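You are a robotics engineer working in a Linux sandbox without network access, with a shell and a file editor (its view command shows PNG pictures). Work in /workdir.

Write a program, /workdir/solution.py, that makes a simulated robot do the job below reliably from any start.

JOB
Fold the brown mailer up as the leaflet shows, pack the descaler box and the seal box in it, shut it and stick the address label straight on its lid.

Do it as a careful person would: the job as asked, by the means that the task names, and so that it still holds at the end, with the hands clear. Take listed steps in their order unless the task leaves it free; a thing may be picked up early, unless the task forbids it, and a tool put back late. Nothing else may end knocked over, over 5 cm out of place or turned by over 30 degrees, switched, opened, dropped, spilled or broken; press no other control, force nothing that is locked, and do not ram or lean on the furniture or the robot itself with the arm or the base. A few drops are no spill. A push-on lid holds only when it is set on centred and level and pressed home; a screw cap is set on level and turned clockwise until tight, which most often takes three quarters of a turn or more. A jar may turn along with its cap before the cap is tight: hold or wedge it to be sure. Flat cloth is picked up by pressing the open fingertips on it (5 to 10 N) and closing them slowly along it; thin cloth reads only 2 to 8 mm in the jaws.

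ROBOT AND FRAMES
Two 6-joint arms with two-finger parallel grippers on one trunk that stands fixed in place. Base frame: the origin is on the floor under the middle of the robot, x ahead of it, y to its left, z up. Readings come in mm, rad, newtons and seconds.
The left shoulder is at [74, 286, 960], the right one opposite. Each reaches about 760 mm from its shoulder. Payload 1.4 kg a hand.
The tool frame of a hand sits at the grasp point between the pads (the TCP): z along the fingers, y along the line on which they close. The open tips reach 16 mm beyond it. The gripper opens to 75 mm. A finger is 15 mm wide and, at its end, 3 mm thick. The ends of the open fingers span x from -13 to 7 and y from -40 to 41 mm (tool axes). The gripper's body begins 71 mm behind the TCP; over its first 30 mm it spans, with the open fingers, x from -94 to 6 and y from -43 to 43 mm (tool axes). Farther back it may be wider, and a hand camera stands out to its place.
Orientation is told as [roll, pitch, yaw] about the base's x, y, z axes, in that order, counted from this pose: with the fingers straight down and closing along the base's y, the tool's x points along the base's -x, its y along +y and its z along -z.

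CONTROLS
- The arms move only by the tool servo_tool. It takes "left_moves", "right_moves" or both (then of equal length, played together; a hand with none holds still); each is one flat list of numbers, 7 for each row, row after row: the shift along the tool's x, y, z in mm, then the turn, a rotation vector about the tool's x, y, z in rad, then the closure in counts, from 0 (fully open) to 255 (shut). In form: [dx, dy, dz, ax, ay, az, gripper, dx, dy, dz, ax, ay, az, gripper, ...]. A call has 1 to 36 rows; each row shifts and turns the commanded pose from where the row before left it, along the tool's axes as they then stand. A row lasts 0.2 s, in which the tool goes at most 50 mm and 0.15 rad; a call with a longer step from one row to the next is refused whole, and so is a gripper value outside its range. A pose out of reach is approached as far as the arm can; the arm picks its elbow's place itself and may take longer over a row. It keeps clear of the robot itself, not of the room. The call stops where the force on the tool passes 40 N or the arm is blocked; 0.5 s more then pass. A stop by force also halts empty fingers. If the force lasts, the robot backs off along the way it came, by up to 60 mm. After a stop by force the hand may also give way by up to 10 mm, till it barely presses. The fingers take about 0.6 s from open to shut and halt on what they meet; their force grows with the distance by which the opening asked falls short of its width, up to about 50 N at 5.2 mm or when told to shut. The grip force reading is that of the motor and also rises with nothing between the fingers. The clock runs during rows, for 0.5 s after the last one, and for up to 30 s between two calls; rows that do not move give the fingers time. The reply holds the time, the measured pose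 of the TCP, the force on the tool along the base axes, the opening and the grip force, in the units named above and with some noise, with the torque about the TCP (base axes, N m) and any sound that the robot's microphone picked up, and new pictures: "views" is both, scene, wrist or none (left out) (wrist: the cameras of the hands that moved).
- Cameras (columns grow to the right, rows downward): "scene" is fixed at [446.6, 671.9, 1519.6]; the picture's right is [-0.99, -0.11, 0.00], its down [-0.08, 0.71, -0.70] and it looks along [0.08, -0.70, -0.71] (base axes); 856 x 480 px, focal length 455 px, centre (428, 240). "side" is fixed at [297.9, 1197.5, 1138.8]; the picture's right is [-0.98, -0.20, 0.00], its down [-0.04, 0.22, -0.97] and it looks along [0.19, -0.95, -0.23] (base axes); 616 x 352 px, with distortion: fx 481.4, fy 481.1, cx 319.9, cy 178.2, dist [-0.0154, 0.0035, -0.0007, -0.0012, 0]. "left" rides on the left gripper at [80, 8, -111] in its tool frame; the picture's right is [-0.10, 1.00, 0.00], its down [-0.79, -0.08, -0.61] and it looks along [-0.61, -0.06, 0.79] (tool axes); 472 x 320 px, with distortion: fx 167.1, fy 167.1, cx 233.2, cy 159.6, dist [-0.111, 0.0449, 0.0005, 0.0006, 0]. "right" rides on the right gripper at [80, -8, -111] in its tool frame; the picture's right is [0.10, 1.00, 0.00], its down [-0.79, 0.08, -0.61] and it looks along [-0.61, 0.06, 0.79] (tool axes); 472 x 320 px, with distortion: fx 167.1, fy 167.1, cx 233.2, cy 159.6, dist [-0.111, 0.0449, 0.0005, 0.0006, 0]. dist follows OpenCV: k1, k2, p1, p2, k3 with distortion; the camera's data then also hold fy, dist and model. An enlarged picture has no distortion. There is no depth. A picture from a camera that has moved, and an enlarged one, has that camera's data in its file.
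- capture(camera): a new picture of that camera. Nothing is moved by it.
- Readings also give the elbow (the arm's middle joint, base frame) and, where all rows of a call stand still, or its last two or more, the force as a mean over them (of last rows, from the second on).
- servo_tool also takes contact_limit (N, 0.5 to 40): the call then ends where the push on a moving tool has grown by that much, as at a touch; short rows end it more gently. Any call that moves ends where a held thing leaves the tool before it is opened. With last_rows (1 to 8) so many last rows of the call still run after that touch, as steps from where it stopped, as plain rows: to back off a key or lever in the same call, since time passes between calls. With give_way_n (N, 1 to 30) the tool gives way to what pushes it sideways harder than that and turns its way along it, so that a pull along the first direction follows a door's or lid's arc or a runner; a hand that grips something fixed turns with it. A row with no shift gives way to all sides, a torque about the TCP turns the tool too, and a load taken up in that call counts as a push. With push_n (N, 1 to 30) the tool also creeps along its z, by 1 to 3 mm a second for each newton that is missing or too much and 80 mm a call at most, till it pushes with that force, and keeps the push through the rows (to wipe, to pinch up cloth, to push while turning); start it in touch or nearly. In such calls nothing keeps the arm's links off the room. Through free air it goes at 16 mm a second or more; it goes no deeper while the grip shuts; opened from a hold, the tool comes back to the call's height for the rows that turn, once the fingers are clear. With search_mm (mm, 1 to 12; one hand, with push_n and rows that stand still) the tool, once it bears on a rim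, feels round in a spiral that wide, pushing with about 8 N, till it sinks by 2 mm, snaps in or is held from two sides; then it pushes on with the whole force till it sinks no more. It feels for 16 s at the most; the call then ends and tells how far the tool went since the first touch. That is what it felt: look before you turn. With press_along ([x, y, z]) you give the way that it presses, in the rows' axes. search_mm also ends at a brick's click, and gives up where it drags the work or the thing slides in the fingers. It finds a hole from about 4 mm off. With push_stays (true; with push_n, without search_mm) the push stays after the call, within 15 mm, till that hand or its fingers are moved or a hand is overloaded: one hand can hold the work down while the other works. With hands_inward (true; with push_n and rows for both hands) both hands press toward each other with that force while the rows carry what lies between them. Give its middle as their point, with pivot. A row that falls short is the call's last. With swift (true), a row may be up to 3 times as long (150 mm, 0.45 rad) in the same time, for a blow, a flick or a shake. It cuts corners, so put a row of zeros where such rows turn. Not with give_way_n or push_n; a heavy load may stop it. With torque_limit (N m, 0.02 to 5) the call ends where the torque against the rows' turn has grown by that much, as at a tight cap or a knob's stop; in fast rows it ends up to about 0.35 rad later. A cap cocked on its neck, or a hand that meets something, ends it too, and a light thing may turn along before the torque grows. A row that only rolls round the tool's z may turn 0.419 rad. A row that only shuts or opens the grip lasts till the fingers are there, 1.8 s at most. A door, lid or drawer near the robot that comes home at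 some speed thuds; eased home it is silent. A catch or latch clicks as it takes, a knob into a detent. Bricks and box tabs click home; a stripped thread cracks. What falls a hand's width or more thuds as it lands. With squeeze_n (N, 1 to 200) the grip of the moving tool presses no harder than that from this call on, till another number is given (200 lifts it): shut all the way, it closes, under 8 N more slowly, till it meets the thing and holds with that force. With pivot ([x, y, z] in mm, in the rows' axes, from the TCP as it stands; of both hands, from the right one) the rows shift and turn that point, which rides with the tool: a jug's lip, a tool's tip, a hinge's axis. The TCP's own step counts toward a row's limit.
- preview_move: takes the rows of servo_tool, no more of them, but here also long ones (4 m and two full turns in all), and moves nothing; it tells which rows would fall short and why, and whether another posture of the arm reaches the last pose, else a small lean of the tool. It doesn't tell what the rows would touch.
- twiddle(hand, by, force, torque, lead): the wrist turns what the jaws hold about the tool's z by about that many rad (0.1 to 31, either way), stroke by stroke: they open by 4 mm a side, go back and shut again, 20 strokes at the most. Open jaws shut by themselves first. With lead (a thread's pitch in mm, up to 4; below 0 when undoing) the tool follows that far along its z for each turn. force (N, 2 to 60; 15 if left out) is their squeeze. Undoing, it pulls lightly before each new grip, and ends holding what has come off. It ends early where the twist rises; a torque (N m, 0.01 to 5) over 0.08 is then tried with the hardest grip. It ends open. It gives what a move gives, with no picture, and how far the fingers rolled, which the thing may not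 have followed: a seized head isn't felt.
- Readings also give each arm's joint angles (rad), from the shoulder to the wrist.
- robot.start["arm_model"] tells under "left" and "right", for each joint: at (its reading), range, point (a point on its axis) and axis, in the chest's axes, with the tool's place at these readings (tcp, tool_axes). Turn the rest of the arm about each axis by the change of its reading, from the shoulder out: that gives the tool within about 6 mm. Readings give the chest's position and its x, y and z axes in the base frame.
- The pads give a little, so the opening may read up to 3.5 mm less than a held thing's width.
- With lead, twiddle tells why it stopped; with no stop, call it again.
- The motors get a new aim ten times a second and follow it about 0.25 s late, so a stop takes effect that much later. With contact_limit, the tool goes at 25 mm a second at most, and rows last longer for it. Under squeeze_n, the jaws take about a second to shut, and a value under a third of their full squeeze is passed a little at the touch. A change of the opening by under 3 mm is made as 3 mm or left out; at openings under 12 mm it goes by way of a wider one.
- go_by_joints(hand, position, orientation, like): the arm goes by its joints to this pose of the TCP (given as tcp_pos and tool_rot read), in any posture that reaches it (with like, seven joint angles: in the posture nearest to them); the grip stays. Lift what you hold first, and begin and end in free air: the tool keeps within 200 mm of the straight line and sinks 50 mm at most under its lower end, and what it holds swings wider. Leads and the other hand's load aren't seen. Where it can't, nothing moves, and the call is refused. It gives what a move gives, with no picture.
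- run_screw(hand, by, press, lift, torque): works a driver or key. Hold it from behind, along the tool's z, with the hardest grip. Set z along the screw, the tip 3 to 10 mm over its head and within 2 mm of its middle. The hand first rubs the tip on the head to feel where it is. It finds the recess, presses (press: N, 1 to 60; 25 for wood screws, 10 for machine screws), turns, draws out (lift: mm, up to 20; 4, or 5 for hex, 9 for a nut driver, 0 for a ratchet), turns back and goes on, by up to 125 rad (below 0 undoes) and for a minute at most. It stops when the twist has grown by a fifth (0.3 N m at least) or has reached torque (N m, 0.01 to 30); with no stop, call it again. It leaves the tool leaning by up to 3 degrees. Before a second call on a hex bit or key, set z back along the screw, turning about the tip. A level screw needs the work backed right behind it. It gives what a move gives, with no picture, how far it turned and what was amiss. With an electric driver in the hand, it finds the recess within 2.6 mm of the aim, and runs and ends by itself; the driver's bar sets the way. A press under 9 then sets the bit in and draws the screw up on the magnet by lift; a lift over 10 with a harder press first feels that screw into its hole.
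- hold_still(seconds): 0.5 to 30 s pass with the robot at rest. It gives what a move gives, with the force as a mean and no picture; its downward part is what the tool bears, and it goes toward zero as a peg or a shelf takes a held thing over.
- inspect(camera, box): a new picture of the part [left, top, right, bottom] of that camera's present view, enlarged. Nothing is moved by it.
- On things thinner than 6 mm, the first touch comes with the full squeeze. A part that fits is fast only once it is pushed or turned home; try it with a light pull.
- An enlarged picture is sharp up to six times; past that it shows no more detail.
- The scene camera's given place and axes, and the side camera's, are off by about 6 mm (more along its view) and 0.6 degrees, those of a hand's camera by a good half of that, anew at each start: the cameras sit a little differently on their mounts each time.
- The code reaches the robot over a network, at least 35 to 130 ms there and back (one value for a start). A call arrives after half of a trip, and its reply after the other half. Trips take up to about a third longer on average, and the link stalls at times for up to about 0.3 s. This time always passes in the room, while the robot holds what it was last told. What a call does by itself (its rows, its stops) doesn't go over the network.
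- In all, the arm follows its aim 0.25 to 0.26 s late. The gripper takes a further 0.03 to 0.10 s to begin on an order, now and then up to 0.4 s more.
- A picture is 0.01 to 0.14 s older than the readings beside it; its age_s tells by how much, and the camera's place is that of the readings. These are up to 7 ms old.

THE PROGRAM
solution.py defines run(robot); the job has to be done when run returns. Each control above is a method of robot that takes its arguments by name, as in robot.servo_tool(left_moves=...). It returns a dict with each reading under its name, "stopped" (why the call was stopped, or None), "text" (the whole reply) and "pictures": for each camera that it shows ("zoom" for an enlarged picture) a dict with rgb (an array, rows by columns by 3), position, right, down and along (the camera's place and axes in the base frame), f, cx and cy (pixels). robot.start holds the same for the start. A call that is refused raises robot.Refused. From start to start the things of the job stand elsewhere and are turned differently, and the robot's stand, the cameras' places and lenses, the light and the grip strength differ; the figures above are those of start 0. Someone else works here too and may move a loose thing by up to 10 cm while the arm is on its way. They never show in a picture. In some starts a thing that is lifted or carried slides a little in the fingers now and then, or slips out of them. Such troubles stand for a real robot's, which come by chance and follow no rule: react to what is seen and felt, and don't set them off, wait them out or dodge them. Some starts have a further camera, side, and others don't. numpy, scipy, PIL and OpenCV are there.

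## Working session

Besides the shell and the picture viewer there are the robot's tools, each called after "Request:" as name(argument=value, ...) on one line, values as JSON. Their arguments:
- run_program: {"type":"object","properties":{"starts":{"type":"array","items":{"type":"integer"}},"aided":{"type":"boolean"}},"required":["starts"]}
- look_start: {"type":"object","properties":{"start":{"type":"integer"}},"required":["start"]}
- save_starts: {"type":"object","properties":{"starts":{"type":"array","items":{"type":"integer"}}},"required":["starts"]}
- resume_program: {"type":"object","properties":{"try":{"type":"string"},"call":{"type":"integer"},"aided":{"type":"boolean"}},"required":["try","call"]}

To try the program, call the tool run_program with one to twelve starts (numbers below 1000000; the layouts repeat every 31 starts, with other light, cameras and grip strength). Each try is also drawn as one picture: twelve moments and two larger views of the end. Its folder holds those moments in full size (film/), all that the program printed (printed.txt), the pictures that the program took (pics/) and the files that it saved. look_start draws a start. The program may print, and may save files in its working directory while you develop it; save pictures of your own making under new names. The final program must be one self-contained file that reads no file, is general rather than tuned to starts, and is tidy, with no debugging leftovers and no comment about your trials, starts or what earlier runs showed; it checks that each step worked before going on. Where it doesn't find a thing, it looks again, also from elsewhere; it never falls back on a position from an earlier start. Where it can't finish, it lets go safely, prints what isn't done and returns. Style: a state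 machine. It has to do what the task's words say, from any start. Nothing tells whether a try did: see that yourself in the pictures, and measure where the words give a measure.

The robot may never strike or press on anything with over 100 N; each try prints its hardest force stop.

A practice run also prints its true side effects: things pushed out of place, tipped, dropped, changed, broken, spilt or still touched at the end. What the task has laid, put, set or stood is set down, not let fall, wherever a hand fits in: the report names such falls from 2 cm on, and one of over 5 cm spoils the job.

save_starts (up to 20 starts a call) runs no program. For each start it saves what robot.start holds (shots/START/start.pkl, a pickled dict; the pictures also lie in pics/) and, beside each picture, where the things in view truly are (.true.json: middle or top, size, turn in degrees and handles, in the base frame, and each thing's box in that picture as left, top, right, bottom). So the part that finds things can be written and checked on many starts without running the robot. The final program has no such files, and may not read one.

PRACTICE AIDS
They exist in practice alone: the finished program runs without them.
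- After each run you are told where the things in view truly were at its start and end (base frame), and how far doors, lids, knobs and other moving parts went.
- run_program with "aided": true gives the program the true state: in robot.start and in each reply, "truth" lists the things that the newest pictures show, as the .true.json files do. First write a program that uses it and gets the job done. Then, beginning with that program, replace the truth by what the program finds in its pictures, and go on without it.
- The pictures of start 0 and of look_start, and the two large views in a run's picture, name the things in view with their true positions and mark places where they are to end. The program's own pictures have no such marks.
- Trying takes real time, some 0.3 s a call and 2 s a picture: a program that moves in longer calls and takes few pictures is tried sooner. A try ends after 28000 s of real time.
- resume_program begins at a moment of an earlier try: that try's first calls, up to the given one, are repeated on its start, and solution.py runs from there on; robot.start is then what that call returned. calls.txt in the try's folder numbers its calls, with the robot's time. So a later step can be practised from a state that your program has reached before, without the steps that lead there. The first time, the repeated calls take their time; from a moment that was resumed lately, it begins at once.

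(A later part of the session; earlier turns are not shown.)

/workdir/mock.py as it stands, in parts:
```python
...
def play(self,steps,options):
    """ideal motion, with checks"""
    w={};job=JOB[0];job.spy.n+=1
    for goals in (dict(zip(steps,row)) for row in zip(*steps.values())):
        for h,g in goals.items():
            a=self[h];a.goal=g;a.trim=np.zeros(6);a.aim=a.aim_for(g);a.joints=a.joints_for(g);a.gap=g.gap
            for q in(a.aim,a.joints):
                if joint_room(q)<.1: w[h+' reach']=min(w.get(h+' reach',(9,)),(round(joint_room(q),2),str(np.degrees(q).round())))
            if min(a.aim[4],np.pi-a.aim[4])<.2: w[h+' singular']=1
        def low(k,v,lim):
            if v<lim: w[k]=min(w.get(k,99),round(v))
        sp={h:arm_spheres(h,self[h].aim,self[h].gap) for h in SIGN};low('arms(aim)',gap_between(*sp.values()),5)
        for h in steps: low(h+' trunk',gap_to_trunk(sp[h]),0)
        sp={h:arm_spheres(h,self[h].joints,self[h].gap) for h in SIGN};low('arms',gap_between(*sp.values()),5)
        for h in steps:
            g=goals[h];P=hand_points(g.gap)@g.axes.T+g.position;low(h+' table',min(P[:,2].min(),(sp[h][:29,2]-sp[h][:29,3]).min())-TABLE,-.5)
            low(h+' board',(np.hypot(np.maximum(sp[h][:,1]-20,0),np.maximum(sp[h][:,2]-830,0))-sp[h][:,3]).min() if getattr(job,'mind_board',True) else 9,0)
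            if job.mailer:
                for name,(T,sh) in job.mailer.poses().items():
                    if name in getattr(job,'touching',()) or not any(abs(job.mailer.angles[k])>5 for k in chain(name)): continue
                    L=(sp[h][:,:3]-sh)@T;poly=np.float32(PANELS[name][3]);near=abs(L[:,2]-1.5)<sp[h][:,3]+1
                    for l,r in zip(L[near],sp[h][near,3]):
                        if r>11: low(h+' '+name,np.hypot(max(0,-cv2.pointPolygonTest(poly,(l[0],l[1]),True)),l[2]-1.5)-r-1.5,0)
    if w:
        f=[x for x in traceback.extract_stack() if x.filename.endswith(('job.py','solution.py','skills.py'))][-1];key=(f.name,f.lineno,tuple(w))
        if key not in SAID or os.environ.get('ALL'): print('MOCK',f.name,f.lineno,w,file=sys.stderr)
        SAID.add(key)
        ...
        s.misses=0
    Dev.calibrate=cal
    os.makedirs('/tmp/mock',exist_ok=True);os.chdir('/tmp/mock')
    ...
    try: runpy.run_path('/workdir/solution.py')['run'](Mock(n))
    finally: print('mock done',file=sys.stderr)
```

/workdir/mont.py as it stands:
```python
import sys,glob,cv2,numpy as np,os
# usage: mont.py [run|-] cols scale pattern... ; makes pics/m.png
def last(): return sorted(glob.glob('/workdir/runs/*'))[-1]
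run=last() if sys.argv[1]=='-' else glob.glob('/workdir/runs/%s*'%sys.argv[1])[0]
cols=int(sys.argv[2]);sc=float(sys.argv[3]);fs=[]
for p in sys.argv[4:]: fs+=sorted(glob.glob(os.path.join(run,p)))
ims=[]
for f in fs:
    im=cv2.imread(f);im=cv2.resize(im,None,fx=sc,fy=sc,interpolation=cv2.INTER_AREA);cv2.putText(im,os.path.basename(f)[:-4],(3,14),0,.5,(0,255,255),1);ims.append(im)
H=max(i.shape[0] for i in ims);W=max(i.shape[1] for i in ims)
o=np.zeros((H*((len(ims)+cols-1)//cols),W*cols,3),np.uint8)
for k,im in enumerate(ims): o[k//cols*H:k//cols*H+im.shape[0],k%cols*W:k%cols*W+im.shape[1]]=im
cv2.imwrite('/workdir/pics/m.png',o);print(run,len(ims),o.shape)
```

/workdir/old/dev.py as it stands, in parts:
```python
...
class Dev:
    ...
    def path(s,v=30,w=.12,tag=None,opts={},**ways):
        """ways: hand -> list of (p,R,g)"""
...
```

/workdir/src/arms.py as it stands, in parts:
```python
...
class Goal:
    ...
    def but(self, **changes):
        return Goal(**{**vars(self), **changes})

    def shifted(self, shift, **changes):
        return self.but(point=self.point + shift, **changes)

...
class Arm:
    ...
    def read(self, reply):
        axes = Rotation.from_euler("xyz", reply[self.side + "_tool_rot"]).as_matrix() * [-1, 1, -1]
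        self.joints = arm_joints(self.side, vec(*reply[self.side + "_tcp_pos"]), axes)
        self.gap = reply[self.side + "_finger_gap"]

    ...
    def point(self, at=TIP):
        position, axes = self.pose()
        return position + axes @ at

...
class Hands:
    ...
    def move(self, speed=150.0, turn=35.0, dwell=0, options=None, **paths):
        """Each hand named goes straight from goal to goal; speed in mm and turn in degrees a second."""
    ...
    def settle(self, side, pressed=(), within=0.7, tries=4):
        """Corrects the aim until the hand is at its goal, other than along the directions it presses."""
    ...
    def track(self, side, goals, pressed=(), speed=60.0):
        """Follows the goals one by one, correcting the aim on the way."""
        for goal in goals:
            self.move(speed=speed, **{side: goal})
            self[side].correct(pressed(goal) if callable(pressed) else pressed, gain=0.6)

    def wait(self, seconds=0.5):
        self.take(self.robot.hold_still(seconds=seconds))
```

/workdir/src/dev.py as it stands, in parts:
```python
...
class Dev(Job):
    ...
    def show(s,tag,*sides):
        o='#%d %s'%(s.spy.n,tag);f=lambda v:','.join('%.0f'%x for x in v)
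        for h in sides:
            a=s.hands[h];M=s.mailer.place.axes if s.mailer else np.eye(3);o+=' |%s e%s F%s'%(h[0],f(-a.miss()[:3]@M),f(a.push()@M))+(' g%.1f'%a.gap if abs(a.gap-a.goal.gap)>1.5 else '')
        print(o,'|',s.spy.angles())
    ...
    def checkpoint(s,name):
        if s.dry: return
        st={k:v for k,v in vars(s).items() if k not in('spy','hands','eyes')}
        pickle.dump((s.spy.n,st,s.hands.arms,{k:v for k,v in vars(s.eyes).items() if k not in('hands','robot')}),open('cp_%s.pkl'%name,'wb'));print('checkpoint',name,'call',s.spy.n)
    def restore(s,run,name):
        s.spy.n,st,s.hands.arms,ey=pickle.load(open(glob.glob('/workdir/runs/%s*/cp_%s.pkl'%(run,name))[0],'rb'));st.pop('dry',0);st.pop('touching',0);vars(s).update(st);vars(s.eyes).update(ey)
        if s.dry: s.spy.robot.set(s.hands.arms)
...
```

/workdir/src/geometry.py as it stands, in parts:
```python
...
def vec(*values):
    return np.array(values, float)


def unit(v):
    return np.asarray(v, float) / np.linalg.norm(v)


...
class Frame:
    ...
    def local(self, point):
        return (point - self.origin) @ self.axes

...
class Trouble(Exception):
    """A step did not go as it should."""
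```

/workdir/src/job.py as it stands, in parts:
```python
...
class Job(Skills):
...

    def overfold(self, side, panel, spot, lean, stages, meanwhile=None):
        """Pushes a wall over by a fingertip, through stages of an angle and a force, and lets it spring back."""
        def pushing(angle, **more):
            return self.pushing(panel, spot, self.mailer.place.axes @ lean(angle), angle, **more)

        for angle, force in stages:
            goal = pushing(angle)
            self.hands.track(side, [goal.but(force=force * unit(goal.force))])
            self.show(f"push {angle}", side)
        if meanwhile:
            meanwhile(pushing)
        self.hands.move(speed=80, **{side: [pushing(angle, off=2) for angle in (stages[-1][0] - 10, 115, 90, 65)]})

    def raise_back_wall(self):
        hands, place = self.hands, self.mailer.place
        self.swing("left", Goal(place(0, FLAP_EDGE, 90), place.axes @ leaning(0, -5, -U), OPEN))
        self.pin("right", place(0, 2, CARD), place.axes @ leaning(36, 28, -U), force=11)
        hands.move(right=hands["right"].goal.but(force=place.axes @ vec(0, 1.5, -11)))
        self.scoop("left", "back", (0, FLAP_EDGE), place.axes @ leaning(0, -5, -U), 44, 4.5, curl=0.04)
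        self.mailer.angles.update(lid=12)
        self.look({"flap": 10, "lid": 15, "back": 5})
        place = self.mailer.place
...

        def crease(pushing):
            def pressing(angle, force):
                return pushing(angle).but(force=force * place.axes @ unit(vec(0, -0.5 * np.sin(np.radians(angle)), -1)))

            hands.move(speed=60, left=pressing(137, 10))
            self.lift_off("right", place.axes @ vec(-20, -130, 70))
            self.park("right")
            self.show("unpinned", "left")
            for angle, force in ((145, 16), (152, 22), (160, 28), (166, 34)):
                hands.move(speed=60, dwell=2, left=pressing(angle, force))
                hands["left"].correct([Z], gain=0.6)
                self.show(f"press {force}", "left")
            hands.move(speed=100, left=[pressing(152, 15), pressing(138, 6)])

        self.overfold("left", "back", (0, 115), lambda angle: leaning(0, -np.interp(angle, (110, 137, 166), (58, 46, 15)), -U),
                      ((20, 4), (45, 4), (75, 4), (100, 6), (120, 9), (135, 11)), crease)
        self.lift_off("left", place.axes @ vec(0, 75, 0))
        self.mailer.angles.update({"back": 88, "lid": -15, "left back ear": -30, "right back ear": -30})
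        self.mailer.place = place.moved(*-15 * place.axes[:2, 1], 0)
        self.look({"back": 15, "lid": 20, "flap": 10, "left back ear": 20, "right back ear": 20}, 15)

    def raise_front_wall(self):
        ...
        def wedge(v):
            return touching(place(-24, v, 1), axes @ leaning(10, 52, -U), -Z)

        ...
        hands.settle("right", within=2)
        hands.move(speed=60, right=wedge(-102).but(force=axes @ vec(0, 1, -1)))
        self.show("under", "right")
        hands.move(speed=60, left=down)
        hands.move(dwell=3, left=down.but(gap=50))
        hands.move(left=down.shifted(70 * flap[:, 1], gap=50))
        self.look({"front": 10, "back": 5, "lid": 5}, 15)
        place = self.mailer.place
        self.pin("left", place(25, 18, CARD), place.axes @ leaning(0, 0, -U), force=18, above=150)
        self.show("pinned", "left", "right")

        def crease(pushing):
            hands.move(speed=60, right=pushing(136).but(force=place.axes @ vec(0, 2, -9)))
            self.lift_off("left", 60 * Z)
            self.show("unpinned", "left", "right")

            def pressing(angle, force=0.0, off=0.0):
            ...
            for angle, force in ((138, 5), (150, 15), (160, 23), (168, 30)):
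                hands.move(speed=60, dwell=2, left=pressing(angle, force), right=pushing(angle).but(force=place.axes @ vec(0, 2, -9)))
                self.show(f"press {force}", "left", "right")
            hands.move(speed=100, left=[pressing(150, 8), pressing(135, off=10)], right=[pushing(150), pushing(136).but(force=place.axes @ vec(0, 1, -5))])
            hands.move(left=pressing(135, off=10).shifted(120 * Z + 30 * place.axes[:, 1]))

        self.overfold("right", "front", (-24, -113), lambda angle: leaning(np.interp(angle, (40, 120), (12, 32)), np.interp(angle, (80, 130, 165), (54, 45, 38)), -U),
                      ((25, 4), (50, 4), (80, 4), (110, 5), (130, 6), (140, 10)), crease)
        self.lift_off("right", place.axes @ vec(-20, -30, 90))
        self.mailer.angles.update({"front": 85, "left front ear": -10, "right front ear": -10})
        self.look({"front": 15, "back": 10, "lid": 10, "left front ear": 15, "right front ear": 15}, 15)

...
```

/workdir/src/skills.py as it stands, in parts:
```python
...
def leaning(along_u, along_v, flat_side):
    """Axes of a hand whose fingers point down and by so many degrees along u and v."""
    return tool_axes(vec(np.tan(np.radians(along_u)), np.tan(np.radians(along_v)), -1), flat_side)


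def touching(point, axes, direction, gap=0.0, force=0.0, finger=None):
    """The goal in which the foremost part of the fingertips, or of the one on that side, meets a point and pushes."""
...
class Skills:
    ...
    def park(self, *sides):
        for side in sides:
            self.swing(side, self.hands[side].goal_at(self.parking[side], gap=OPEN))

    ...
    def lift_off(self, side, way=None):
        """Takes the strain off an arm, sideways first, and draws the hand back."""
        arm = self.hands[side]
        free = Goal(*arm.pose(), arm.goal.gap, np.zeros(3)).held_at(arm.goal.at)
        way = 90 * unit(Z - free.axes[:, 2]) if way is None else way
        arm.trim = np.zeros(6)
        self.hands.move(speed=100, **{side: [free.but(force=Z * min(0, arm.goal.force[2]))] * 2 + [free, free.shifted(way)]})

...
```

Request:
resume_program(try="024_start0", call=133, aided=true)

```text
start 0: the program ran to its end; ended at 299 s after 39 calls; force stops 1, the hardest at 42 N; side effects: sp box back is still touched; picture: runs/056_start0/film.png
truly, at the start (base frame, mm): brown mailer middle [424.0, 115.0, 741.0], turned -84.0 degrees; descaler box middle [561.0, -416.0, 762.0], turned -17.0 degrees; brown mailer inside top [428.0, 115.0, 743.0], turned -84.0 degrees; seal box middle [586.0, -335.0, 761.0], turned -17.0 degrees; address label middle [616.0, -241.0, 827.0], turned -17.0 degrees; brown mailer right front ear middle [345.0, -16.0, 741.0], turned to -0.0 degrees (shut 90.0, open 0.0); brown mailer front wall middle [332.0, 106.0, 741.0], turned to 0.0 degrees (shut 90.0, open 0.0); brown mailer right outer wall middle [437.0, -15.0, 741.0], turned to 0.0 degrees (shut 90.0, open 0.0); brown mailer right wall top middle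 [440.0, -49.0, 741.0], turned to 0.0 degrees (shut 90.0, open 0.0); brown mailer left front ear middle [321.0, 228.0, 741.0], turned to -0.0 degrees (shut 90.0, open 0.0); brown mailer right inner wall middle [443.0, -84.0, 741.0], turned to 0.0 degrees (shut 90.0, open 0.0); brown mailer left outer wall middle [412.0, 244.0, 741.0], turned to 0.0 degrees (shut 90.0, open 0.0); brown mailer right back ear middle [527.0, 2.0, 741.0], turned to 0.0 degrees (shut 90.0, open 0.0); brown mailer back wall middle [517.0, 124.0, 741.0], turned to -0.0 degrees (shut 90.0, open 0.0); brown mailer left wall top middle [408.0, 279.0, 741.0], turned to 0.0 degrees (shut 90.0, open 0.0); brown mailer left inner wall middle [405.0, 313.0, 741.0], turned to 0.0 degrees (shut 90.0, open 0.0)
truly, at the end (base frame, mm): brown mailer middle [397.0, 221.0, 741.0], turned 10.0 degrees; descaler box middle [561.0, -416.0, 762.0], turned -17.0 degrees; brown mailer inside top [396.0, 225.0, 743.0], turned 10.0 degrees; seal box middle [586.0, -335.0, 761.0], turned -17.0 degrees; address label middle [616.0, -241.0, 827.0], turned -17.0 degrees; brown mailer back wall middle [391.0, 257.0, 762.0], turned to 140.2 degrees (shut 90.0, open 0.0); brown mailer lid middle [402.0, 190.0, 823.0], turned to -2.9 degrees (shut 90.0, open 0.0); brown mailer right back ear middle [510.0, 284.0, 766.0], turned to -15.2 degrees (shut 90.0, open 0.0); brown mailer left back ear middle [270.0, 243.0, 766.0], turned to -15.2 degrees (shut 90.0, open 0.0); brown mailer right lid wing middle [511.0, 208.0, 823.0], turned to -0.0 degrees (shut 90.0, open 0.0); brown mailer left lid wing middle [294.0, 171.0, 823.0], turned to 0.0 degrees (shut 90.0, open 0.0); brown mailer front wall middle [413.0, 129.0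, 742.0], turned to 0.1 degrees (shut 90.0, open 0.0); brown mailer right outer wall middle [525.0, 243.0, 742.0], turned to 0.0 degrees (shut 90.0, open 0.0); brown mailer left outer wall middle [269.0, 199.0, 742.0], turned to 0.0 degrees (shut 90.0, open 0.0); brown mailer tuck flap middle [413.0, 127.0, 883.0], turned to -1.3 degrees (shut 90.0, open 0.0); brown mailer right wall top middle [560.0, 249.0, 742.0], turned to -0.0 degrees (shut 90.0, open 0.0)
truly, parts that move: brown mailer right front ear turns from 90 (shut) to 0 (open) degrees: -0 at the start, -0 to -0 on the way, 0 at the end; brown mailer front wall turns from 90 (shut) to 0 (open) degrees: 0 at the start, 0 to 0.1 on the way, 0.1 at the end; brown mailer right outer wall turns from 90 (shut) to 0 (open) degrees: 0 at the start, 0 to 0 on the way, 0 at the end; brown mailer right wall top turns from 90 (shut) to 0 (open) degrees: 0 at the start, 0 to 0 on the way, -0 at the end; brown mailer left front ear turns from 90 (shut) to 0 (open) degrees: -0 at the start, -0 to -0 on the way, 0 at the end; brown mailer right inner wall turns from 90 (shut) to 0 (open) degrees: 0 at the start, 0 to 0 on the way, 0 at the end; brown mailer left outer wall turns from 90 (shut) to 0 (open) degrees: 0 at the start, 0 to 0.6 on the way, 0 at the end; brown mailer right back ear turns from 90 (shut) to 0 (open) degrees: 0 at the start, -27.7 to 0.1 on the way, -15.2 at the end
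#146 on edge |l e1,0,1 F-0,-4,-3 | 399,235,741 y9 
#147 scooped |l e1,-2,-4 F-1,-3,-1 | 399,235,741 y9 B=11 LID=41 TF=5
   seen  q0.87 ~2 ~2 ~1 [401.  233.4] 8.1 back=2 lid=8 flap=2
#159 push 20 |l e-1,-3,1 F-0,-0,4 | 400,234,742 y8 B=24 LID=33 TF=1
#160 push 45 |l e-1,-1,-3 F-0,-1,4 | 400,234,742 y8 B=41 LID=24 TF=1
#161 push 75 |l e-2,6,-5 F0,-4,2 | 400,234,741 y8 B=65 LID=24 TF=1
#162 push 100 |l e-1,-1,2 F0,-5,-0 | 400,234,741 y8 B=98 LID=12
#163 push 120 |l e1,-2,-2 F-0,-6,-2 | 400,234,741 y8 B=121 LID=-19
#164 push 135 |l e2,1,-1 F-1,-6,-6 | 400,234,741 y8 B=133 LID=-35 TF=-2
#167 unpinned |l e1,2,-2 F-0,-2,-6 | 400,234,741 y8 B=135 lbe=-1 LID=-5 rbe=-1 TF=-1
#168 press 16 |l e1,4,1 F-0,-4,-14 | 400,234,741 y8 B=140 lbe=-7 LID=-5 rbe=-7 TF=-1
#169 press 22 |l e0,5,4 F-0,-6,-22 | 400,234,741 y8 B=144 lbe=-17 LID=-4 rbe=-17 TF=-1
#170 press 28 |l e-1,6,7 F-0,-7,-31 | 400,234,741 y8 B=149 lbe=-27 LID=-4 rbe=-27 TF=-1
   #171 extra {'stops so far': '1, the hardest at 42 N', 'stopped in row 3 (left hand)': 'the force on the tool passed its limit at 42 N (the readings are from after the stop); the commanded pose is now the measured one'}
TROUBLE a move was cut short: stopped in row 3 (left hand): the force on the tool passed its limit at 42 N (the readings are from after the stop); the commanded pose is now the measured one ['File "solution.py", line 7, in run', 'File "/workdir/src/job.py", line 102, in raise_back_wall', 'File "/workdir/src/job.py", line 65, in overfold', 'File "/workdir/src/job.py", line 97, in crease']
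#171 trouble |l e0,0,0 F0,0,0 |r e-2,2,-0 F0,0,1 | 397,221,741 y10 B=140 lbe=-15 LID=-2 rbe=-15 TF=-1
```

```bash
cd /workdir
python3 - <<'E'
s=open('src/arms.py').read()
s=s.replace('''    def wait(self, seconds=0.5):''','''    def press(self, dwell=1, **forces):
        """Each hand named exerts a force from where it now is."""
        for side in forces:
            self[side].trim = np.zeros(6)
        self.move(speed=80, dwell=dwell, **{side: self[side].goal.but(point=self[side].point(self[side].goal.at), force=force) for side, force in forces.items()})

    def wait(self, seconds=0.5):''')
open('src/arms.py','w').write(s)
s=open('src/job.py').read()
old=s[s.index('    def overfold('):s.index('    def raise_back_wall')]
new='''    def wall_pusher(self, panel, across, radius, lean):
        """The goals in which a fingertip pushes a wall over; its lean and its distance from the crease go by the angle."""
        def pushing(angle, force=0.0, off=0.0):
            spot = across, PANELS[panel][2][1] * (HALF_DEPTH + radius(angle))
            goal = self.pushing(panel, spot, self.mailer.place.axes @ lean(angle), angle, off=off)
            return goal.but(force=force * unit(goal.force)) if force else goal

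        return pushing

'''
s=s.replace(old,new)
old=s[s.index('\n        def crease(pushing):\n            def pressing(angle, force):'):s.index('        self.lift_off("left", place.axes @ vec(0, 75, 0))')]
new='''        pushing = self.wall_pusher("back", 0, lambda angle: np.interp(angle, (100, 130), (52, 60)),
                                   lambda angle: leaning(0, -np.interp(angle, (110, 135, 150), (58, 46, 22)), -U))
        for angle, force in ((20, 4), (45, 4), (75, 4), (100, 5), (120, 7), (135, 9)):
            hands.track("left", [pushing(angle, force)])
            self.show(f"push {angle}", "left")
        hands.press(left=place.axes @ vec(0, -2.5, -9))
        self.lift_off("right", place.axes @ vec(-20, -130, 70))
        self.park("right")
        self.show("unpinned", "left")
        hands.move(left=hands["left"].goal.but(axes=pushing(150).axes))
        for force in (16, 24, 29, 30, 30, 30):
            hands.press(dwell=3, left=place.axes @ vec(0, -0.25 * force, -force))
            self.show(f"press {force} {place.local(hands['left'].point(hands['left'].goal.at)).round()}", "left")
        hands.move(speed=100, left=[pushing(150, 10), pushing(135, 3)] + [pushing(angle, off=2) for angle in (115, 90, 70)])
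'''
s=s.replace(old,new)
old=s[s.index('        def crease(pushing):'):s.index('        self.lift_off("right", place.axes @ vec(-20, -30, 90))')]
new='''        pushing = self.wall_pusher("front", -24, lambda angle: 52,
                                   lambda angle: leaning(np.interp(angle, (40, 120), (12, 32)), np.interp(angle, (80, 130), (54, 45)), -U))
        for angle, force in ((25, 4), (50, 4), (80, 4), (110, 5), (130, 6), (140, 9)):
            hands.track("right", [pushing(angle, force)])
            self.show(f"push {angle}", "right")
        hands.press(right=place.axes @ vec(0, 2, -9))
        self.lift_off("left", 60 * Z)
        pressing = self.wall_pusher("front", 40, lambda angle: 57, lambda angle: leaning(0, 0, -U))
        hands.move(left=pressing(137, off=10))
        hands.settle("left", within=1.5)
        hands.move(speed=60, left=pressing(139).but(force=-5 * Z))
        for force in (15, 22, 27, 27):
            hands.press(dwell=3, left=place.axes @ vec(0, 0.2 * force, -force), right=place.axes @ vec(0, 2, -9))
            self.show(f"press {force} {place.local(hands['left'].point(hands['left'].goal.at)).round()}", "left", "right")
        hands.move(speed=100, left=[pressing(150, 6), pressing(135, off=10)], right=[pushing(150), pushing(136).but(force=place.axes @ vec(0, 1, -5))])
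        hands.move(left=pressing(135, off=10).shifted(120 * Z + 30 * place.axes[:, 1]))
        hands.move(speed=80, right=[pushing(angle, off=2) for angle in (130, 110, 90, 75)])
'''
s=s.replace(old,new)
open('src/job.py','w').write(s)
E
python3 mock.py 0
```

```text
MOCK raise_back_wall 86 {'arms': 3}
MOCK raise_back_wall 88 {'arms': 4}
MOCK lift_off 108 {'arms': 0, 'arms(aim)': 3}
MOCK swing 59 {'left reach': (np.float64(0.08), '[40. 58. 71. 83. 43. 42.]')}
mock done
```

Request:
resume_program(try="024_start0", call=133, aided=true)

```text
start 0: the program ran to its end; ended at 381 s after 93 calls; force stops 0; side effects: none; picture: runs/057_start0/film.png
truly, at the start (base frame, mm): brown mailer middle [424.0, 115.0, 741.0], turned -84.0 degrees; descaler box middle [561.0, -416.0, 762.0], turned -17.0 degrees; brown mailer inside top [428.0, 115.0, 743.0], turned -84.0 degrees; seal box middle [586.0, -335.0, 761.0], turned -17.0 degrees; address label middle [616.0, -241.0, 827.0], turned -17.0 degrees; brown mailer right front ear middle [345.0, -16.0, 741.0], turned to -0.0 degrees (shut 90.0, open 0.0); brown mailer front wall middle [332.0, 106.0, 741.0], turned to 0.0 degrees (shut 90.0, open 0.0); brown mailer right outer wall middle [437.0, -15.0, 741.0], turned to 0.0 degrees (shut 90.0, open 0.0); brown mailer right wall top middle [440.0, -49.0, 741.0], turned to 0.0 degrees (shut 90.0, open 0.0); brown mailer left front ear middle [321.0, 228.0, 741.0], turned to -0.0 degrees (shut 90.0, open 0.0); brown mailer right inner wall middle [443.0, -84.0, 741.0], turned to 0.0 degrees (shut 90.0, open 0.0); brown mailer left outer wall middle [412.0, 244.0, 741.0], turned to 0.0 degrees (shut 90.0, open 0.0); brown mailer right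 back ear middle [527.0, 2.0, 741.0], turned to 0.0 degrees (shut 90.0, open 0.0); brown mailer back wall middle [517.0, 124.0, 741.0], turned to -0.0 degrees (shut 90.0, open 0.0); brown mailer left wall top middle [408.0, 279.0, 741.0], turned to 0.0 degrees (shut 90.0, open 0.0); brown mailer left inner wall middle [405.0, 313.0, 741.0], turned to 0.0 degrees (shut 90.0, open 0.0)
truly, at the end (base frame, mm): brown mailer middle [397.0, 373.0, 742.0], turned -6.0 degrees; descaler box middle [561.0, -416.0, 762.0], turned -17.0 degrees; brown mailer inside top [398.0, 377.0, 743.0], turned -6.0 degrees; seal box middle [586.0, -335.0, 761.0], turned -17.0 degrees; address label middle [616.0, -241.0, 827.0], turned -17.0 degrees; brown mailer lid middle [405.0, 445.0, 864.0], turned to -4.1 degrees (shut 90.0, open 0.0); brown mailer tuck flap middle [407.0, 456.0, 951.0], turned to -0.7 degrees (shut 90.0, open 0.0); brown mailer right lid wing middle [515.0, 433.0, 865.0], turned to -0.0 degrees (shut 90.0, open 0.0); brown mailer front wall middle [388.0, 286.0, 758.0], turned to 32.3 degrees (shut 90.0, open 0.0); brown mailer right front ear middle [509.0, 273.0, 758.0], turned to 0.0 degrees (shut 90.0, open 0.0); brown mailer left front ear middle [266.0, 301.0, 758.0], turned to 1.2 degrees (shut 90.0, open 0.0); brown mailer back wall middle [404.0, 436.0, 773.0], turned to 87.0 degrees (shut 90.0, open 0.0); brown mailer right outer wall middle [527.0, 359.0, 742.0], turned to 0.0 degrees (shut 90.0, open 0.0); brown mailer left lid wing middle [296.0, 457.0, 865.0], turned to 0.0 degrees (shut 90.0, open 0.0); brown mailer right back ear middle [522.0, 440.0, 771.0], turned to -37.6 degrees (shut 90.0, open 0.0); brown mailer right wall top middle [561.0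, 355.0, 742.0], turned to -0.0 degrees (shut 90.0, open 0.0)
truly, parts that move: brown mailer right front ear turns from 90 (shut) to 0 (open) degrees: -0 at the start, -0 to -0 on the way, 0 at the end; brown mailer front wall turns from 90 (shut) to 0 (open) degrees: 0 at the start, 0 to 64.9 on the way, 32.3 at the end; brown mailer right outer wall turns from 90 (shut) to 0 (open) degrees: 0 at the start, 0 to 0.6 on the way, 0 at the end; brown mailer right wall top turns from 90 (shut) to 0 (open) degrees: 0 at the start, 0 to 0 on the way, -0 at the end; brown mailer left front ear turns from 90 (shut) to 0 (open) degrees: -0 at the start, -0 to 2.1 on the way, 1.2 at the end; brown mailer right inner wall turns from 90 (shut) to 0 (open) degrees: 0 at the start, 0 to 0 on the way, -0 at the end; brown mailer left outer wall turns from 90 (shut) to 0 (open) degrees: 0 at the start, 0 to 0.6 on the way, -0 at the end; brown mailer right back ear turns from 90 (shut) to 0 (open) degrees: 0 at the start, -76.1 to 0 on the way, -37.6 at the end
3 LID=-35 TF=-2
#166 unpinned |l e1,2,-5 F0,-2,-7 | 400,234,741 y8 B=135 lbe=-2 LID=-7 rbe=-2 TF=-1
#168 press 16 [ 2. 23. 32.] |l e-1,-1,-2 F0,-3,-14 | 400,233,741 y8 B=141 lbe=-10 LID=-7 rbe=-10 TF=-1
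#169 press 24 [ 1. 21. 30.] |l e-1,-2,-2 F0,-5,-22 | 400,233,741 y8 B=145 lbe=-20 LID=-7 rbe=-20 TF=-1
#170 press 29 [ 1. 19. 28.] |l e-0,-2,-2 F0,-6,-28 | 400,233,741 y8 B=149 lbe=-28 LID=-6 rbe=-28 TF=-1
#171 press 30 [ 1. 18. 26.] |l e-0,-1,-2 F0,-7,-29 | 400,233,741 y8 B=151 lbe=-38 LID=-6 rbe=-38 TF=-1
#172 press 30 [ 1. 16. 22.] |l e0,-2,-4 F0,-6,-28 | 400,233,741 y8 B=156 lbe=-55 LID=-6 rbe=-55 TF=-1
#173 press 30 [ 1. 14. 18.] |l e-0,-2,-4 F0,-6,-28 | 400,233,741 y8 B=162 lbe=-76 LID=-6 rbe=-76 TF=-1
   seen  q0.83 ~2 ~4 ~4 ~40 ~1 [399.3 211.9] 7.8 back=96 lid=-9 lbe=-15 rbe=-39
#177 B | 398,215,741 y8 B=93 lbe=-37 LID=-6 rbe=-37 TF=-1
checkpoint B call 177
#185 lifted |l e-1,-0,-1 F0,-0,1 g2.5 | 395,293,766 y8 t10 B=90 lbe=-37 LID=-4 rbe=-37 TF=1
#192 under |r e2,-6,1 F-0,2,-1 | 393,306,766 y8 t10 B=94 lbe?-37 lfe=2 LID=-4 rbe?-37 TF=-3
   seen  q0.66 ~0 ~2 ~2 [400.6 305.3] 7.0 front=25 back=85 lid=-3 lbe=-15 rbe=-39
#202 pinned |l e-2,0,0 F0,0,-20 |r e1,-5,0 F-0,1,-0 | 397,309,741 y7 B=90 F=12 lbe=-37 lfe=1 LID=-4 rbe=-37
#203 push 25 |r e5,-4,-4 F-1,1,5 | 397,309,742 y7 B=90 F=22 lbe=-37 lfe=1 LID=-4 rbe=-37
#204 push 50 |r e2,-4,-2 F-1,3,3 | 397,309,741 y7 B=90 F=44 lbe=-37 lfe=1 LID=-4 rbe=-37
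#205 push 80 |r e-4,-12,-18 F0,6,2 | 397,312,741 y6 B=90 F=53 lbe=-37 lfe=1 LID=-4 rbe=-37
#206 push 110 |r e-15,-14,-27 F1,6,1 | 394,324,741 y0 B=89 F=58 lbe=-37 lfe=1 LID=-4 rbe=-37
#207 push 130 |r e-15,-17,-28 F2,8,-1 | 394,330,741 y-3 B=88 F=63 lbe=-37 lfe=1 LID=-4 rbe=-37
#208 push 140 |r e-13,-18,-31 F1,9,-2 | 394,331,741 y-3 B=88 F=64 lbe=-37 lfe=1 LID=-4 rbe=-37
#216 press 15 [37. -6.  3.] |l e-4,16,-32 F0,0,-2 |r e-0,0,-0 F1,2,-10 | 393,356,741 y-5 B=87 F=35 lbe?-37 lfe=1 LID=-4 rbe=-37
#217 press 22 [35. -5.  4.] |l e-1,1,0 F0,4,-22 |r e0,-0,-0 F0,2,-10 | 393,356,741 y-5 B=87 F=35 lbe?-37 lfe=1 LID=-4 rbe=-37
#218 press 27 [33. -5.  3.] |l e-2,0,-1 F0,5,-27 |r e-0,0,0 F0,2,-10 | 393,356,741 y-5 B=87 F=35 lbe?-37 lfe=1 LID=-4 rbe=-37
#219 press 27 [35. -6.  3.] |l e1,-0,0 F0,5,-27 |r e0,-0,-0 F0,2,-10 | 393,356,741 y-5 B=87 F=35 lbe?-37 lfe=1 LID=-4 rbe=-37
   seen  q0.87 ~1 ~1 ~1 ~66 ~3 [402.2 370.7] -6.9 front=34 back=86 lid=-5 lfe=-26 lbe=-15 rfe=-3 rbe=-39
#226 F | 397,373,742 y-6 B=87 F=32 lbe?-37 lfe=1 LID=-4 rbe=-37
checkpoint F call 226
```

```bash
cd /workdir
python3 - <<'E'
s=open('src/job.py').read()
s=s.replace('def wall_pusher(self, panel, across, radius, lean):','def wall_pusher(self, panel, across, radius, lean, gap=lambda angle: 0):')
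s=s.replace('''goal = self.pushing(panel, spot, self.mailer.place.axes @ lean(angle), angle, off=off)
''','''goal = self.pushing(panel, spot, self.mailer.place.axes @ lean(angle), angle, gap(angle), off, -Z if gap(angle) else None)
''')
s=s.replace('return touching(place(-24, v, 1), axes @ leaning(10, 52, -U), -Z)','return touching(place(-24, v, 1), axes @ leaning(8, 58, -U), -Z, OPEN)')
old=s[s.index('        pushing = self.wall_pusher("front", -24'):s.index('            hands.track("right", [pushing(angle, force)])')]
new='''        pushing = self.wall_pusher("front", -24, lambda angle: 50,
                                   lambda angle: leaning(np.interp(angle, (40, 120), (8, 32)), np.interp(angle, (60, 130), (58, 45)), -U),
                                   lambda angle: np.interp(angle, (45, 85), (OPEN, 0)))
        for angle, force in ((25, 1.2), (45, 1.5), (65, 2), (85, 2.2), (110, 3), (130, 5), (140, 9)):
'''
s=s.replace(old,new)
old=s[s.index('        for force in (16, 24, 29, 30, 30, 30):'):s.index('        hands.move(speed=100, left=[pushing(150, 10)')]
s=s.replace(old,'''        self.crush("back", 163, left=place.axes @ vec(0, -7.5, -30))
''')
old=s[s.index('        for force in (15, 22, 27, 27):'):s.index('        hands.move(speed=100, left=[pressing(150, 6)')]
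s=s.replace(old,'''        self.crush("front", 158, left=place.axes @ vec(0, 5, -25), right=place.axes @ vec(0, 2, -9))
''')
s=s.replace('    def raise_back_wall(self):','''    def crush(self, wall, degrees, **forces):
        """Presses a folded-over wall down till the left fingertip shows that it has come to an angle."""
        arm, (_, hinge, outward, _) = self.hands["left"], PANELS[wall]
        for share in (0.55, 0.8, 0.95) + (1,) * 12:
            self.hands.press(dwell=2, **{**forces, "left": share * forces["left"]})
            tip = self.mailer.place.local(arm.point(arm.goal.at)) - vec(*hinge, CARD)
            angle = np.degrees(np.arctan2(tip[2], tip @ outward))
            self.show(f"press {share} {tip.round()} {angle:.0f}", *forces)
            if angle > degrees - 2:
                return
        raise Trouble(f"the {wall} wall's crease did not give")

    def raise_back_wall(self):''')
open('src/job.py','w').write(s)
E
cat > solution.py <<'E'
import sys; sys.path.insert(0,'/workdir/src')
from dev import *
@experiment
def run(d):
    d.restore('057_start0','B');H=d.hands
    d.touching=('front','flap','lid')
    d.raise_front_wall();d.show('F');d.checkpoint('F')
E
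python3 mock.py 0; tail -3 /tmp/mock/out.txt
```

```text
TROUBLE the left hand closed on nothing ['File "/workdir/solution.py", line 7, in run']
#180 trouble |l e-0,0,-0 F0,0,0 |r e1,2,4 F0,-0,-3 |  y0 MOCK swing 59 {'left reach': (np.float64(0.08), '[10. 13. 74. 83. 75.  9.]')}
mock done
```

```bash
cd /workdir; python3 - <<'E'
s=open('mock.py').read()
s=s.replace("a.gap=g.gap","a.gap=max(g.gap,2.3)")
s=s.replace("    Dev.calibrate=cal","    Dev.calibrate=cal;Dev.crush=lambda *a,**k:None")
s=s.replace("    finally: print('mock done',file=sys.stderr)","    finally:\n        sys.stdout.flush();print('mock done',[l for l in open('out.txt') if 'TROUBLE' in l],file=sys.stderr)")
open('mock.py','w').write(s)
E
python3 mock.py 0
```

```text
MOCK swing 59 {'left reach': (np.float64(0.08), '[10. 13. 74. 83. 75.  9.]')}
MOCK pin 89 {'left right wing': -11}
MOCK pin 91 {'left right wing': -11}
MOCK lift_off 108 {'left right wing': -11}
MOCK raise_front_wall 152 {'arms': 2}
MOCK raise_front_wall 154 {'arms': 5}
mock done []
```

```bash
cd /workdir; sed -i 's/self.pin("left", place(25, 18, CARD), place.axes @ leaning(0, 0, -U), force=18, above=150)/self.pin("left", place(28, 13, CARD), place.axes @ leaning(0, 4, -U), force=18, above=150)/' src/job.py; python3 mock.py 0
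```

```text
MOCK swing 59 {'left reach': (np.float64(0.08), '[10. 13. 74. 83. 75.  9.]')}
MOCK raise_front_wall 152 {'arms': 2}
MOCK raise_front_wall 154 {'arms': 5}
mock done []
```

Request:
resume_program(try="057_start0", call=177, aided=true)

```text
start 0: the program ran to its end; ended at 349 s after 26 calls; force stops 0; side effects: sp box front is still touched; picture: runs/058_start0/film.png
truly, at the start (base frame, mm): brown mailer middle [424.0, 115.0, 741.0], turned -84.0 degrees; descaler box middle [561.0, -416.0, 762.0], turned -17.0 degrees; brown mailer inside top [428.0, 115.0, 743.0], turned -84.0 degrees; seal box middle [586.0, -335.0, 761.0], turned -17.0 degrees; address label middle [616.0, -241.0, 827.0], turned -17.0 degrees; brown mailer right front ear middle [345.0, -16.0, 741.0], turned to -0.0 degrees (shut 90.0, open 0.0); brown mailer front wall middle [332.0, 106.0, 741.0], turned to 0.0 degrees (shut 90.0, open 0.0); brown mailer right outer wall middle [437.0, -15.0, 741.0], turned to 0.0 degrees (shut 90.0, open 0.0); brown mailer right wall top middle [440.0, -49.0, 741.0], turned to 0.0 degrees (shut 90.0, open 0.0); brown mailer left front ear middle [321.0, 228.0, 741.0], turned to -0.0 degrees (shut 90.0, open 0.0); brown mailer right inner wall middle [443.0, -84.0, 741.0], turned to 0.0 degrees (shut 90.0, open 0.0); brown mailer left outer wall middle [412.0, 244.0, 741.0], turned to 0.0 degrees (shut 90.0, open 0.0); brown mailer right back ear middle [527.0, 2.0, 741.0], turned to 0.0 degrees (shut 90.0, open 0.0); brown mailer back wall middle [517.0, 124.0, 741.0], turned to -0.0 degrees (shut 90.0, open 0.0); brown mailer left wall top middle [408.0, 279.0, 741.0], turned to 0.0 degrees (shut 90.0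, open 0.0); brown mailer left inner wall middle [405.0, 313.0, 741.0], turned to 0.0 degrees (shut 90.0, open 0.0)
truly, at the end (base frame, mm): brown mailer middle [399.0, 311.0, 742.0], turned 2.0 degrees; descaler box middle [561.0, -416.0, 762.0], turned -17.0 degrees; brown mailer inside top [399.0, 315.0, 743.0], turned 2.0 degrees; seal box middle [586.0, -335.0, 761.0], turned -17.0 degrees; address label middle [616.0, -241.0, 827.0], turned -17.0 degrees; brown mailer front wall middle [403.0, 225.0, 761.0], turned to 39.5 degrees (shut 90.0, open 0.0); brown mailer back wall middle [396.0, 373.0, 773.0], turned to 88.5 degrees (shut 90.0, open 0.0); brown mailer left front ear middle [280.0, 221.0, 761.0], turned to 1.3 degrees (shut 90.0, open 0.0); brown mailer right outer wall middle [529.0, 317.0, 742.0], turned to 0.4 degrees (shut 90.0, open 0.0); brown mailer right back ear middle [512.0, 395.0, 771.0], turned to -37.6 degrees (shut 90.0, open 0.0); brown mailer lid middle [396.0, 380.0, 864.0], turned to -4.3 degrees (shut 90.0, open 0.0); brown mailer right front ear middle [525.0, 232.0, 761.0], turned to 0.0 degrees (shut 90.0, open 0.0); brown mailer right wall top middle [564.0, 318.0, 742.0], turned to -0.0 degrees (shut 90.0, open 0.0); brown mailer right lid wing middle [506.0, 385.0, 865.0], turned to -0.0 degrees (shut 90.0, open 0.0); brown mailer left outer wall middle [269.0, 305.0, 742.0], turned to 0.2 degrees (shut 90.0, open 0.0); brown mailer left back ear middle [279.0, 385.0, 771.0], turned to -37.5 degrees (shut 90.0, open 0.0)
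truly, parts that move: brown mailer right front ear turns from 90 (shut) to 0 (open) degrees: -0 at the start, -0 to -0 on the way, 0 at the end; brown mailer front wall turns from 90 (shut) to 0 (open) degrees: 0 at the start, 0 to 41 on the way, 39.5 at the end; brown mailer right outer wall turns from 90 (shut) to 0 (open) degrees: 0 at the start, 0 to 0.6 on the way, 0.4 at the end; brown mailer right wall top turns from 90 (shut) to 0 (open) degrees: 0 at the start, 0 to 0 on the way, -0 at the end; brown mailer left front ear turns from 90 (shut) to 0 (open) degrees: -0 at the start, -0 to 1.6 on the way, 1.3 at the end; brown mailer right inner wall turns from 90 (shut) to 0 (open) degrees: 0 at the start, 0 to 0 on the way, 0 at the end; brown mailer left outer wall turns from 90 (shut) to 0 (open) degrees: 0 at the start, 0 to 0.7 on the way, 0.2 at the end; brown mailer right back ear turns from 90 (shut) to 0 (open) degrees: 0 at the start, -76.1 to 0 on the way, -37.6 at the end
#183 lifted |l e-2,-0,-1 F0,-0,1 g2.5 | 394,293,766 y8 t10 B=91 lbe=-37 LID=-4 rbe=-37 TF=1
#188 under |r e-3,-1,2 F-0,0,-1 | 394,293,766 y8 t10 B=91 lbe?-37 lfe=1 LID=-4 rbe?-37
   seen  q0.58 ~1 ~1 ~2 [401.1 292.7] 6.9 front=33 back=86 lid=-4 lbe=-15 rbe=-39
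#198 pinned |l e-1,0,0 F0,0,-20 |r e-4,-0,1 F-0,0,-0 | 398,296,741 y7 B=91 F=16 lbe=-37 lfe=1 LID=-4 rbe=-37
#199 push 25 |r e-7,-2,-15 F-0,-1,3 | 398,296,741 y7 B=91 F=12 lbe=-37 lfe=1 LID=-4 rbe=-37
#200 push 45 |r e-8,-12,-23 F0,0,4 | 398,296,741 y7 B=91 F=19 lbe=-37 lfe=1 LID=-4 rbe=-37
#201 push 65 |r e-9,-13,-16 F2,5,4 | 398,297,741 y7 B=90 F=41 lbe=-37 lfe=1 LID=-4 rbe=-37
   #202 extra {'stops so far': 1, 'stopped in row 2 (right hand)': 'the arm was blocked; the commanded pose is now the measured one'}
TROUBLE a move was cut short: stopped in row 2 (right hand): the arm was blocked; the commanded pose is now the measured one ['File "solution.py", line 7, in run', 'File "/workdir/src/job.py", line 147, in raise_front_wall', 'File "/workdir/src/arms.py", line 289, in track']
#202 trouble |l e0,15,4 F0,-1,-21 |r e0,0,0 F0,0,0 g2.7 | 399,311,742 y2 B=88 F=39 lbe=-37 lfe=1 LID=-4 rbe=-37
```

```bash
cd /workdir; ls runs/058_start0/film runs/058_start0/pics; python3 mont.py - 3 0.55 'pics/*zoom.png' 'pics/*right.png' 'pics/*left.png'
```

```text
runs/058_start0/film:
00_235s.png
01_249s.png
02_249s.png
03_262s.png
04_277s.png
05_292s.png
06_292s.png
07_307s.png
08_326s.png
09_344s.png
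10_344s.png
11_349s.png

runs/058_start0/pics:
212_left.json
212_left.png
228_zoom.json
228_zoom.png
229_left.json
229_left.png
230_right.json
230_right.png
240_zoom.json
240_zoom.png
/workdir/runs/058_start0 5 (528, 1413, 3)
```

View /workdir/pics/m.png

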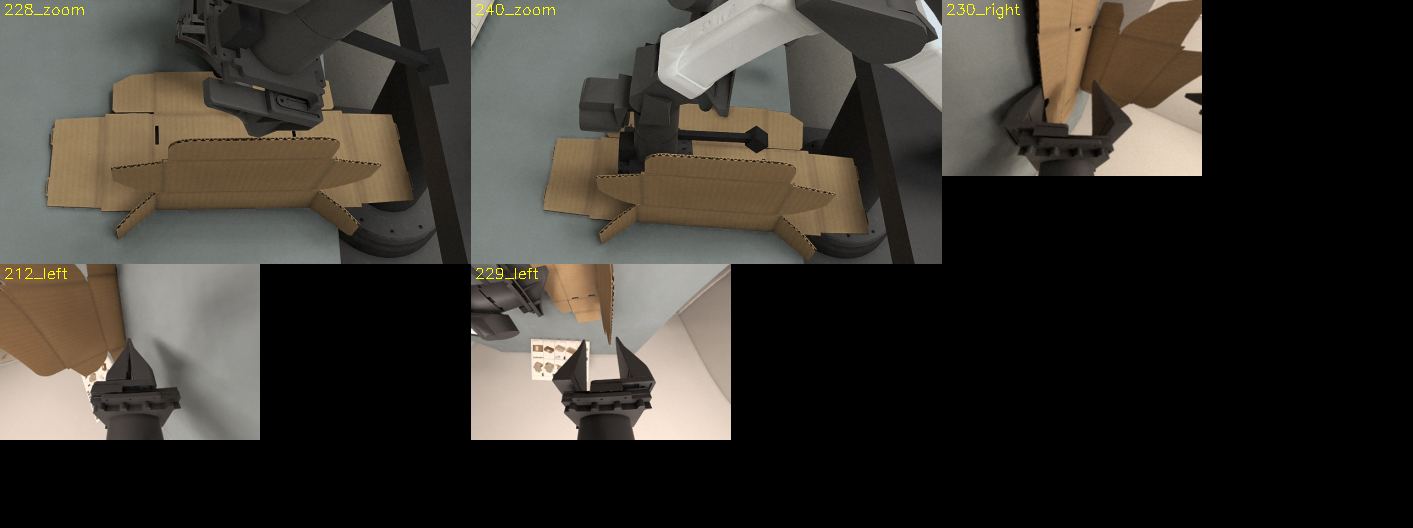

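```bash
cd /workdir
python3 - <<'E'
s=open('src/job.py').read()
s=s.replace('def wall_pusher(self, panel, across, radius, lean, gap=lambda angle: 0):','def wall_pusher(self, panel, across, radius, lean, gap=0.0):')
s=s.replace('angle, gap(angle), off, -Z if gap(angle) else None)','angle, gap, off, -Z if gap else None)')
old=s[s.index('        pushing = self.wall_pusher("front", -24'):s.index('            hands.track("right", [pushing(angle, force)])')]
new='''        lifting = self.wall_pusher("front", -24, lambda angle: 50, lambda angle: leaning(np.interp(angle, (40, 120), (8, 32)), 58, -U), OPEN)
        for angle in (25, 45, 65, 85, 102):
            hands.track("right", [lifting(angle, 3.6 + angle / 60)])
            self.show(f"lift {angle}", "right")
        pushing = self.wall_pusher("front", -24, lambda angle: 53,
                                   lambda angle: leaning(np.interp(angle, (40, 120), (8, 32)), np.interp(angle, (70, 130), (58, 45)), -U))
        back = -45 * pushing(50).axes[:, 2]
        hands["right"].trim = np.zeros(6)
        hands.move(right=[lifting(75, 2), lifting(50, off=3), lifting(50, off=3).shifted(back)])
        hands.move(dwell=2, right=pushing(50, off=3).shifted(back))
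        hands.move(right=pushing(50, off=6))
        hands.settle("right", within=2)
        self.show("again", "right")
        for angle, force in ((70, 2), (90, 4), (110, 5.5), (130, 6.5), (140, 9)):
'''
s=s.replace(old,new)
open('src/job.py','w').write(s)
E
python3 mock.py 0
```

```text
MOCK swing 59 {'left reach': (np.float64(0.08), '[10. 13. 74. 83. 75.  9.]')}
MOCK raise_front_wall 145 {'arms': 2}
MOCK raise_front_wall 162 {'arms': 0}
MOCK raise_front_wall 164 {'arms': 3}
MOCK raise_front_wall 166 {'arms': 3}
mock done []
```

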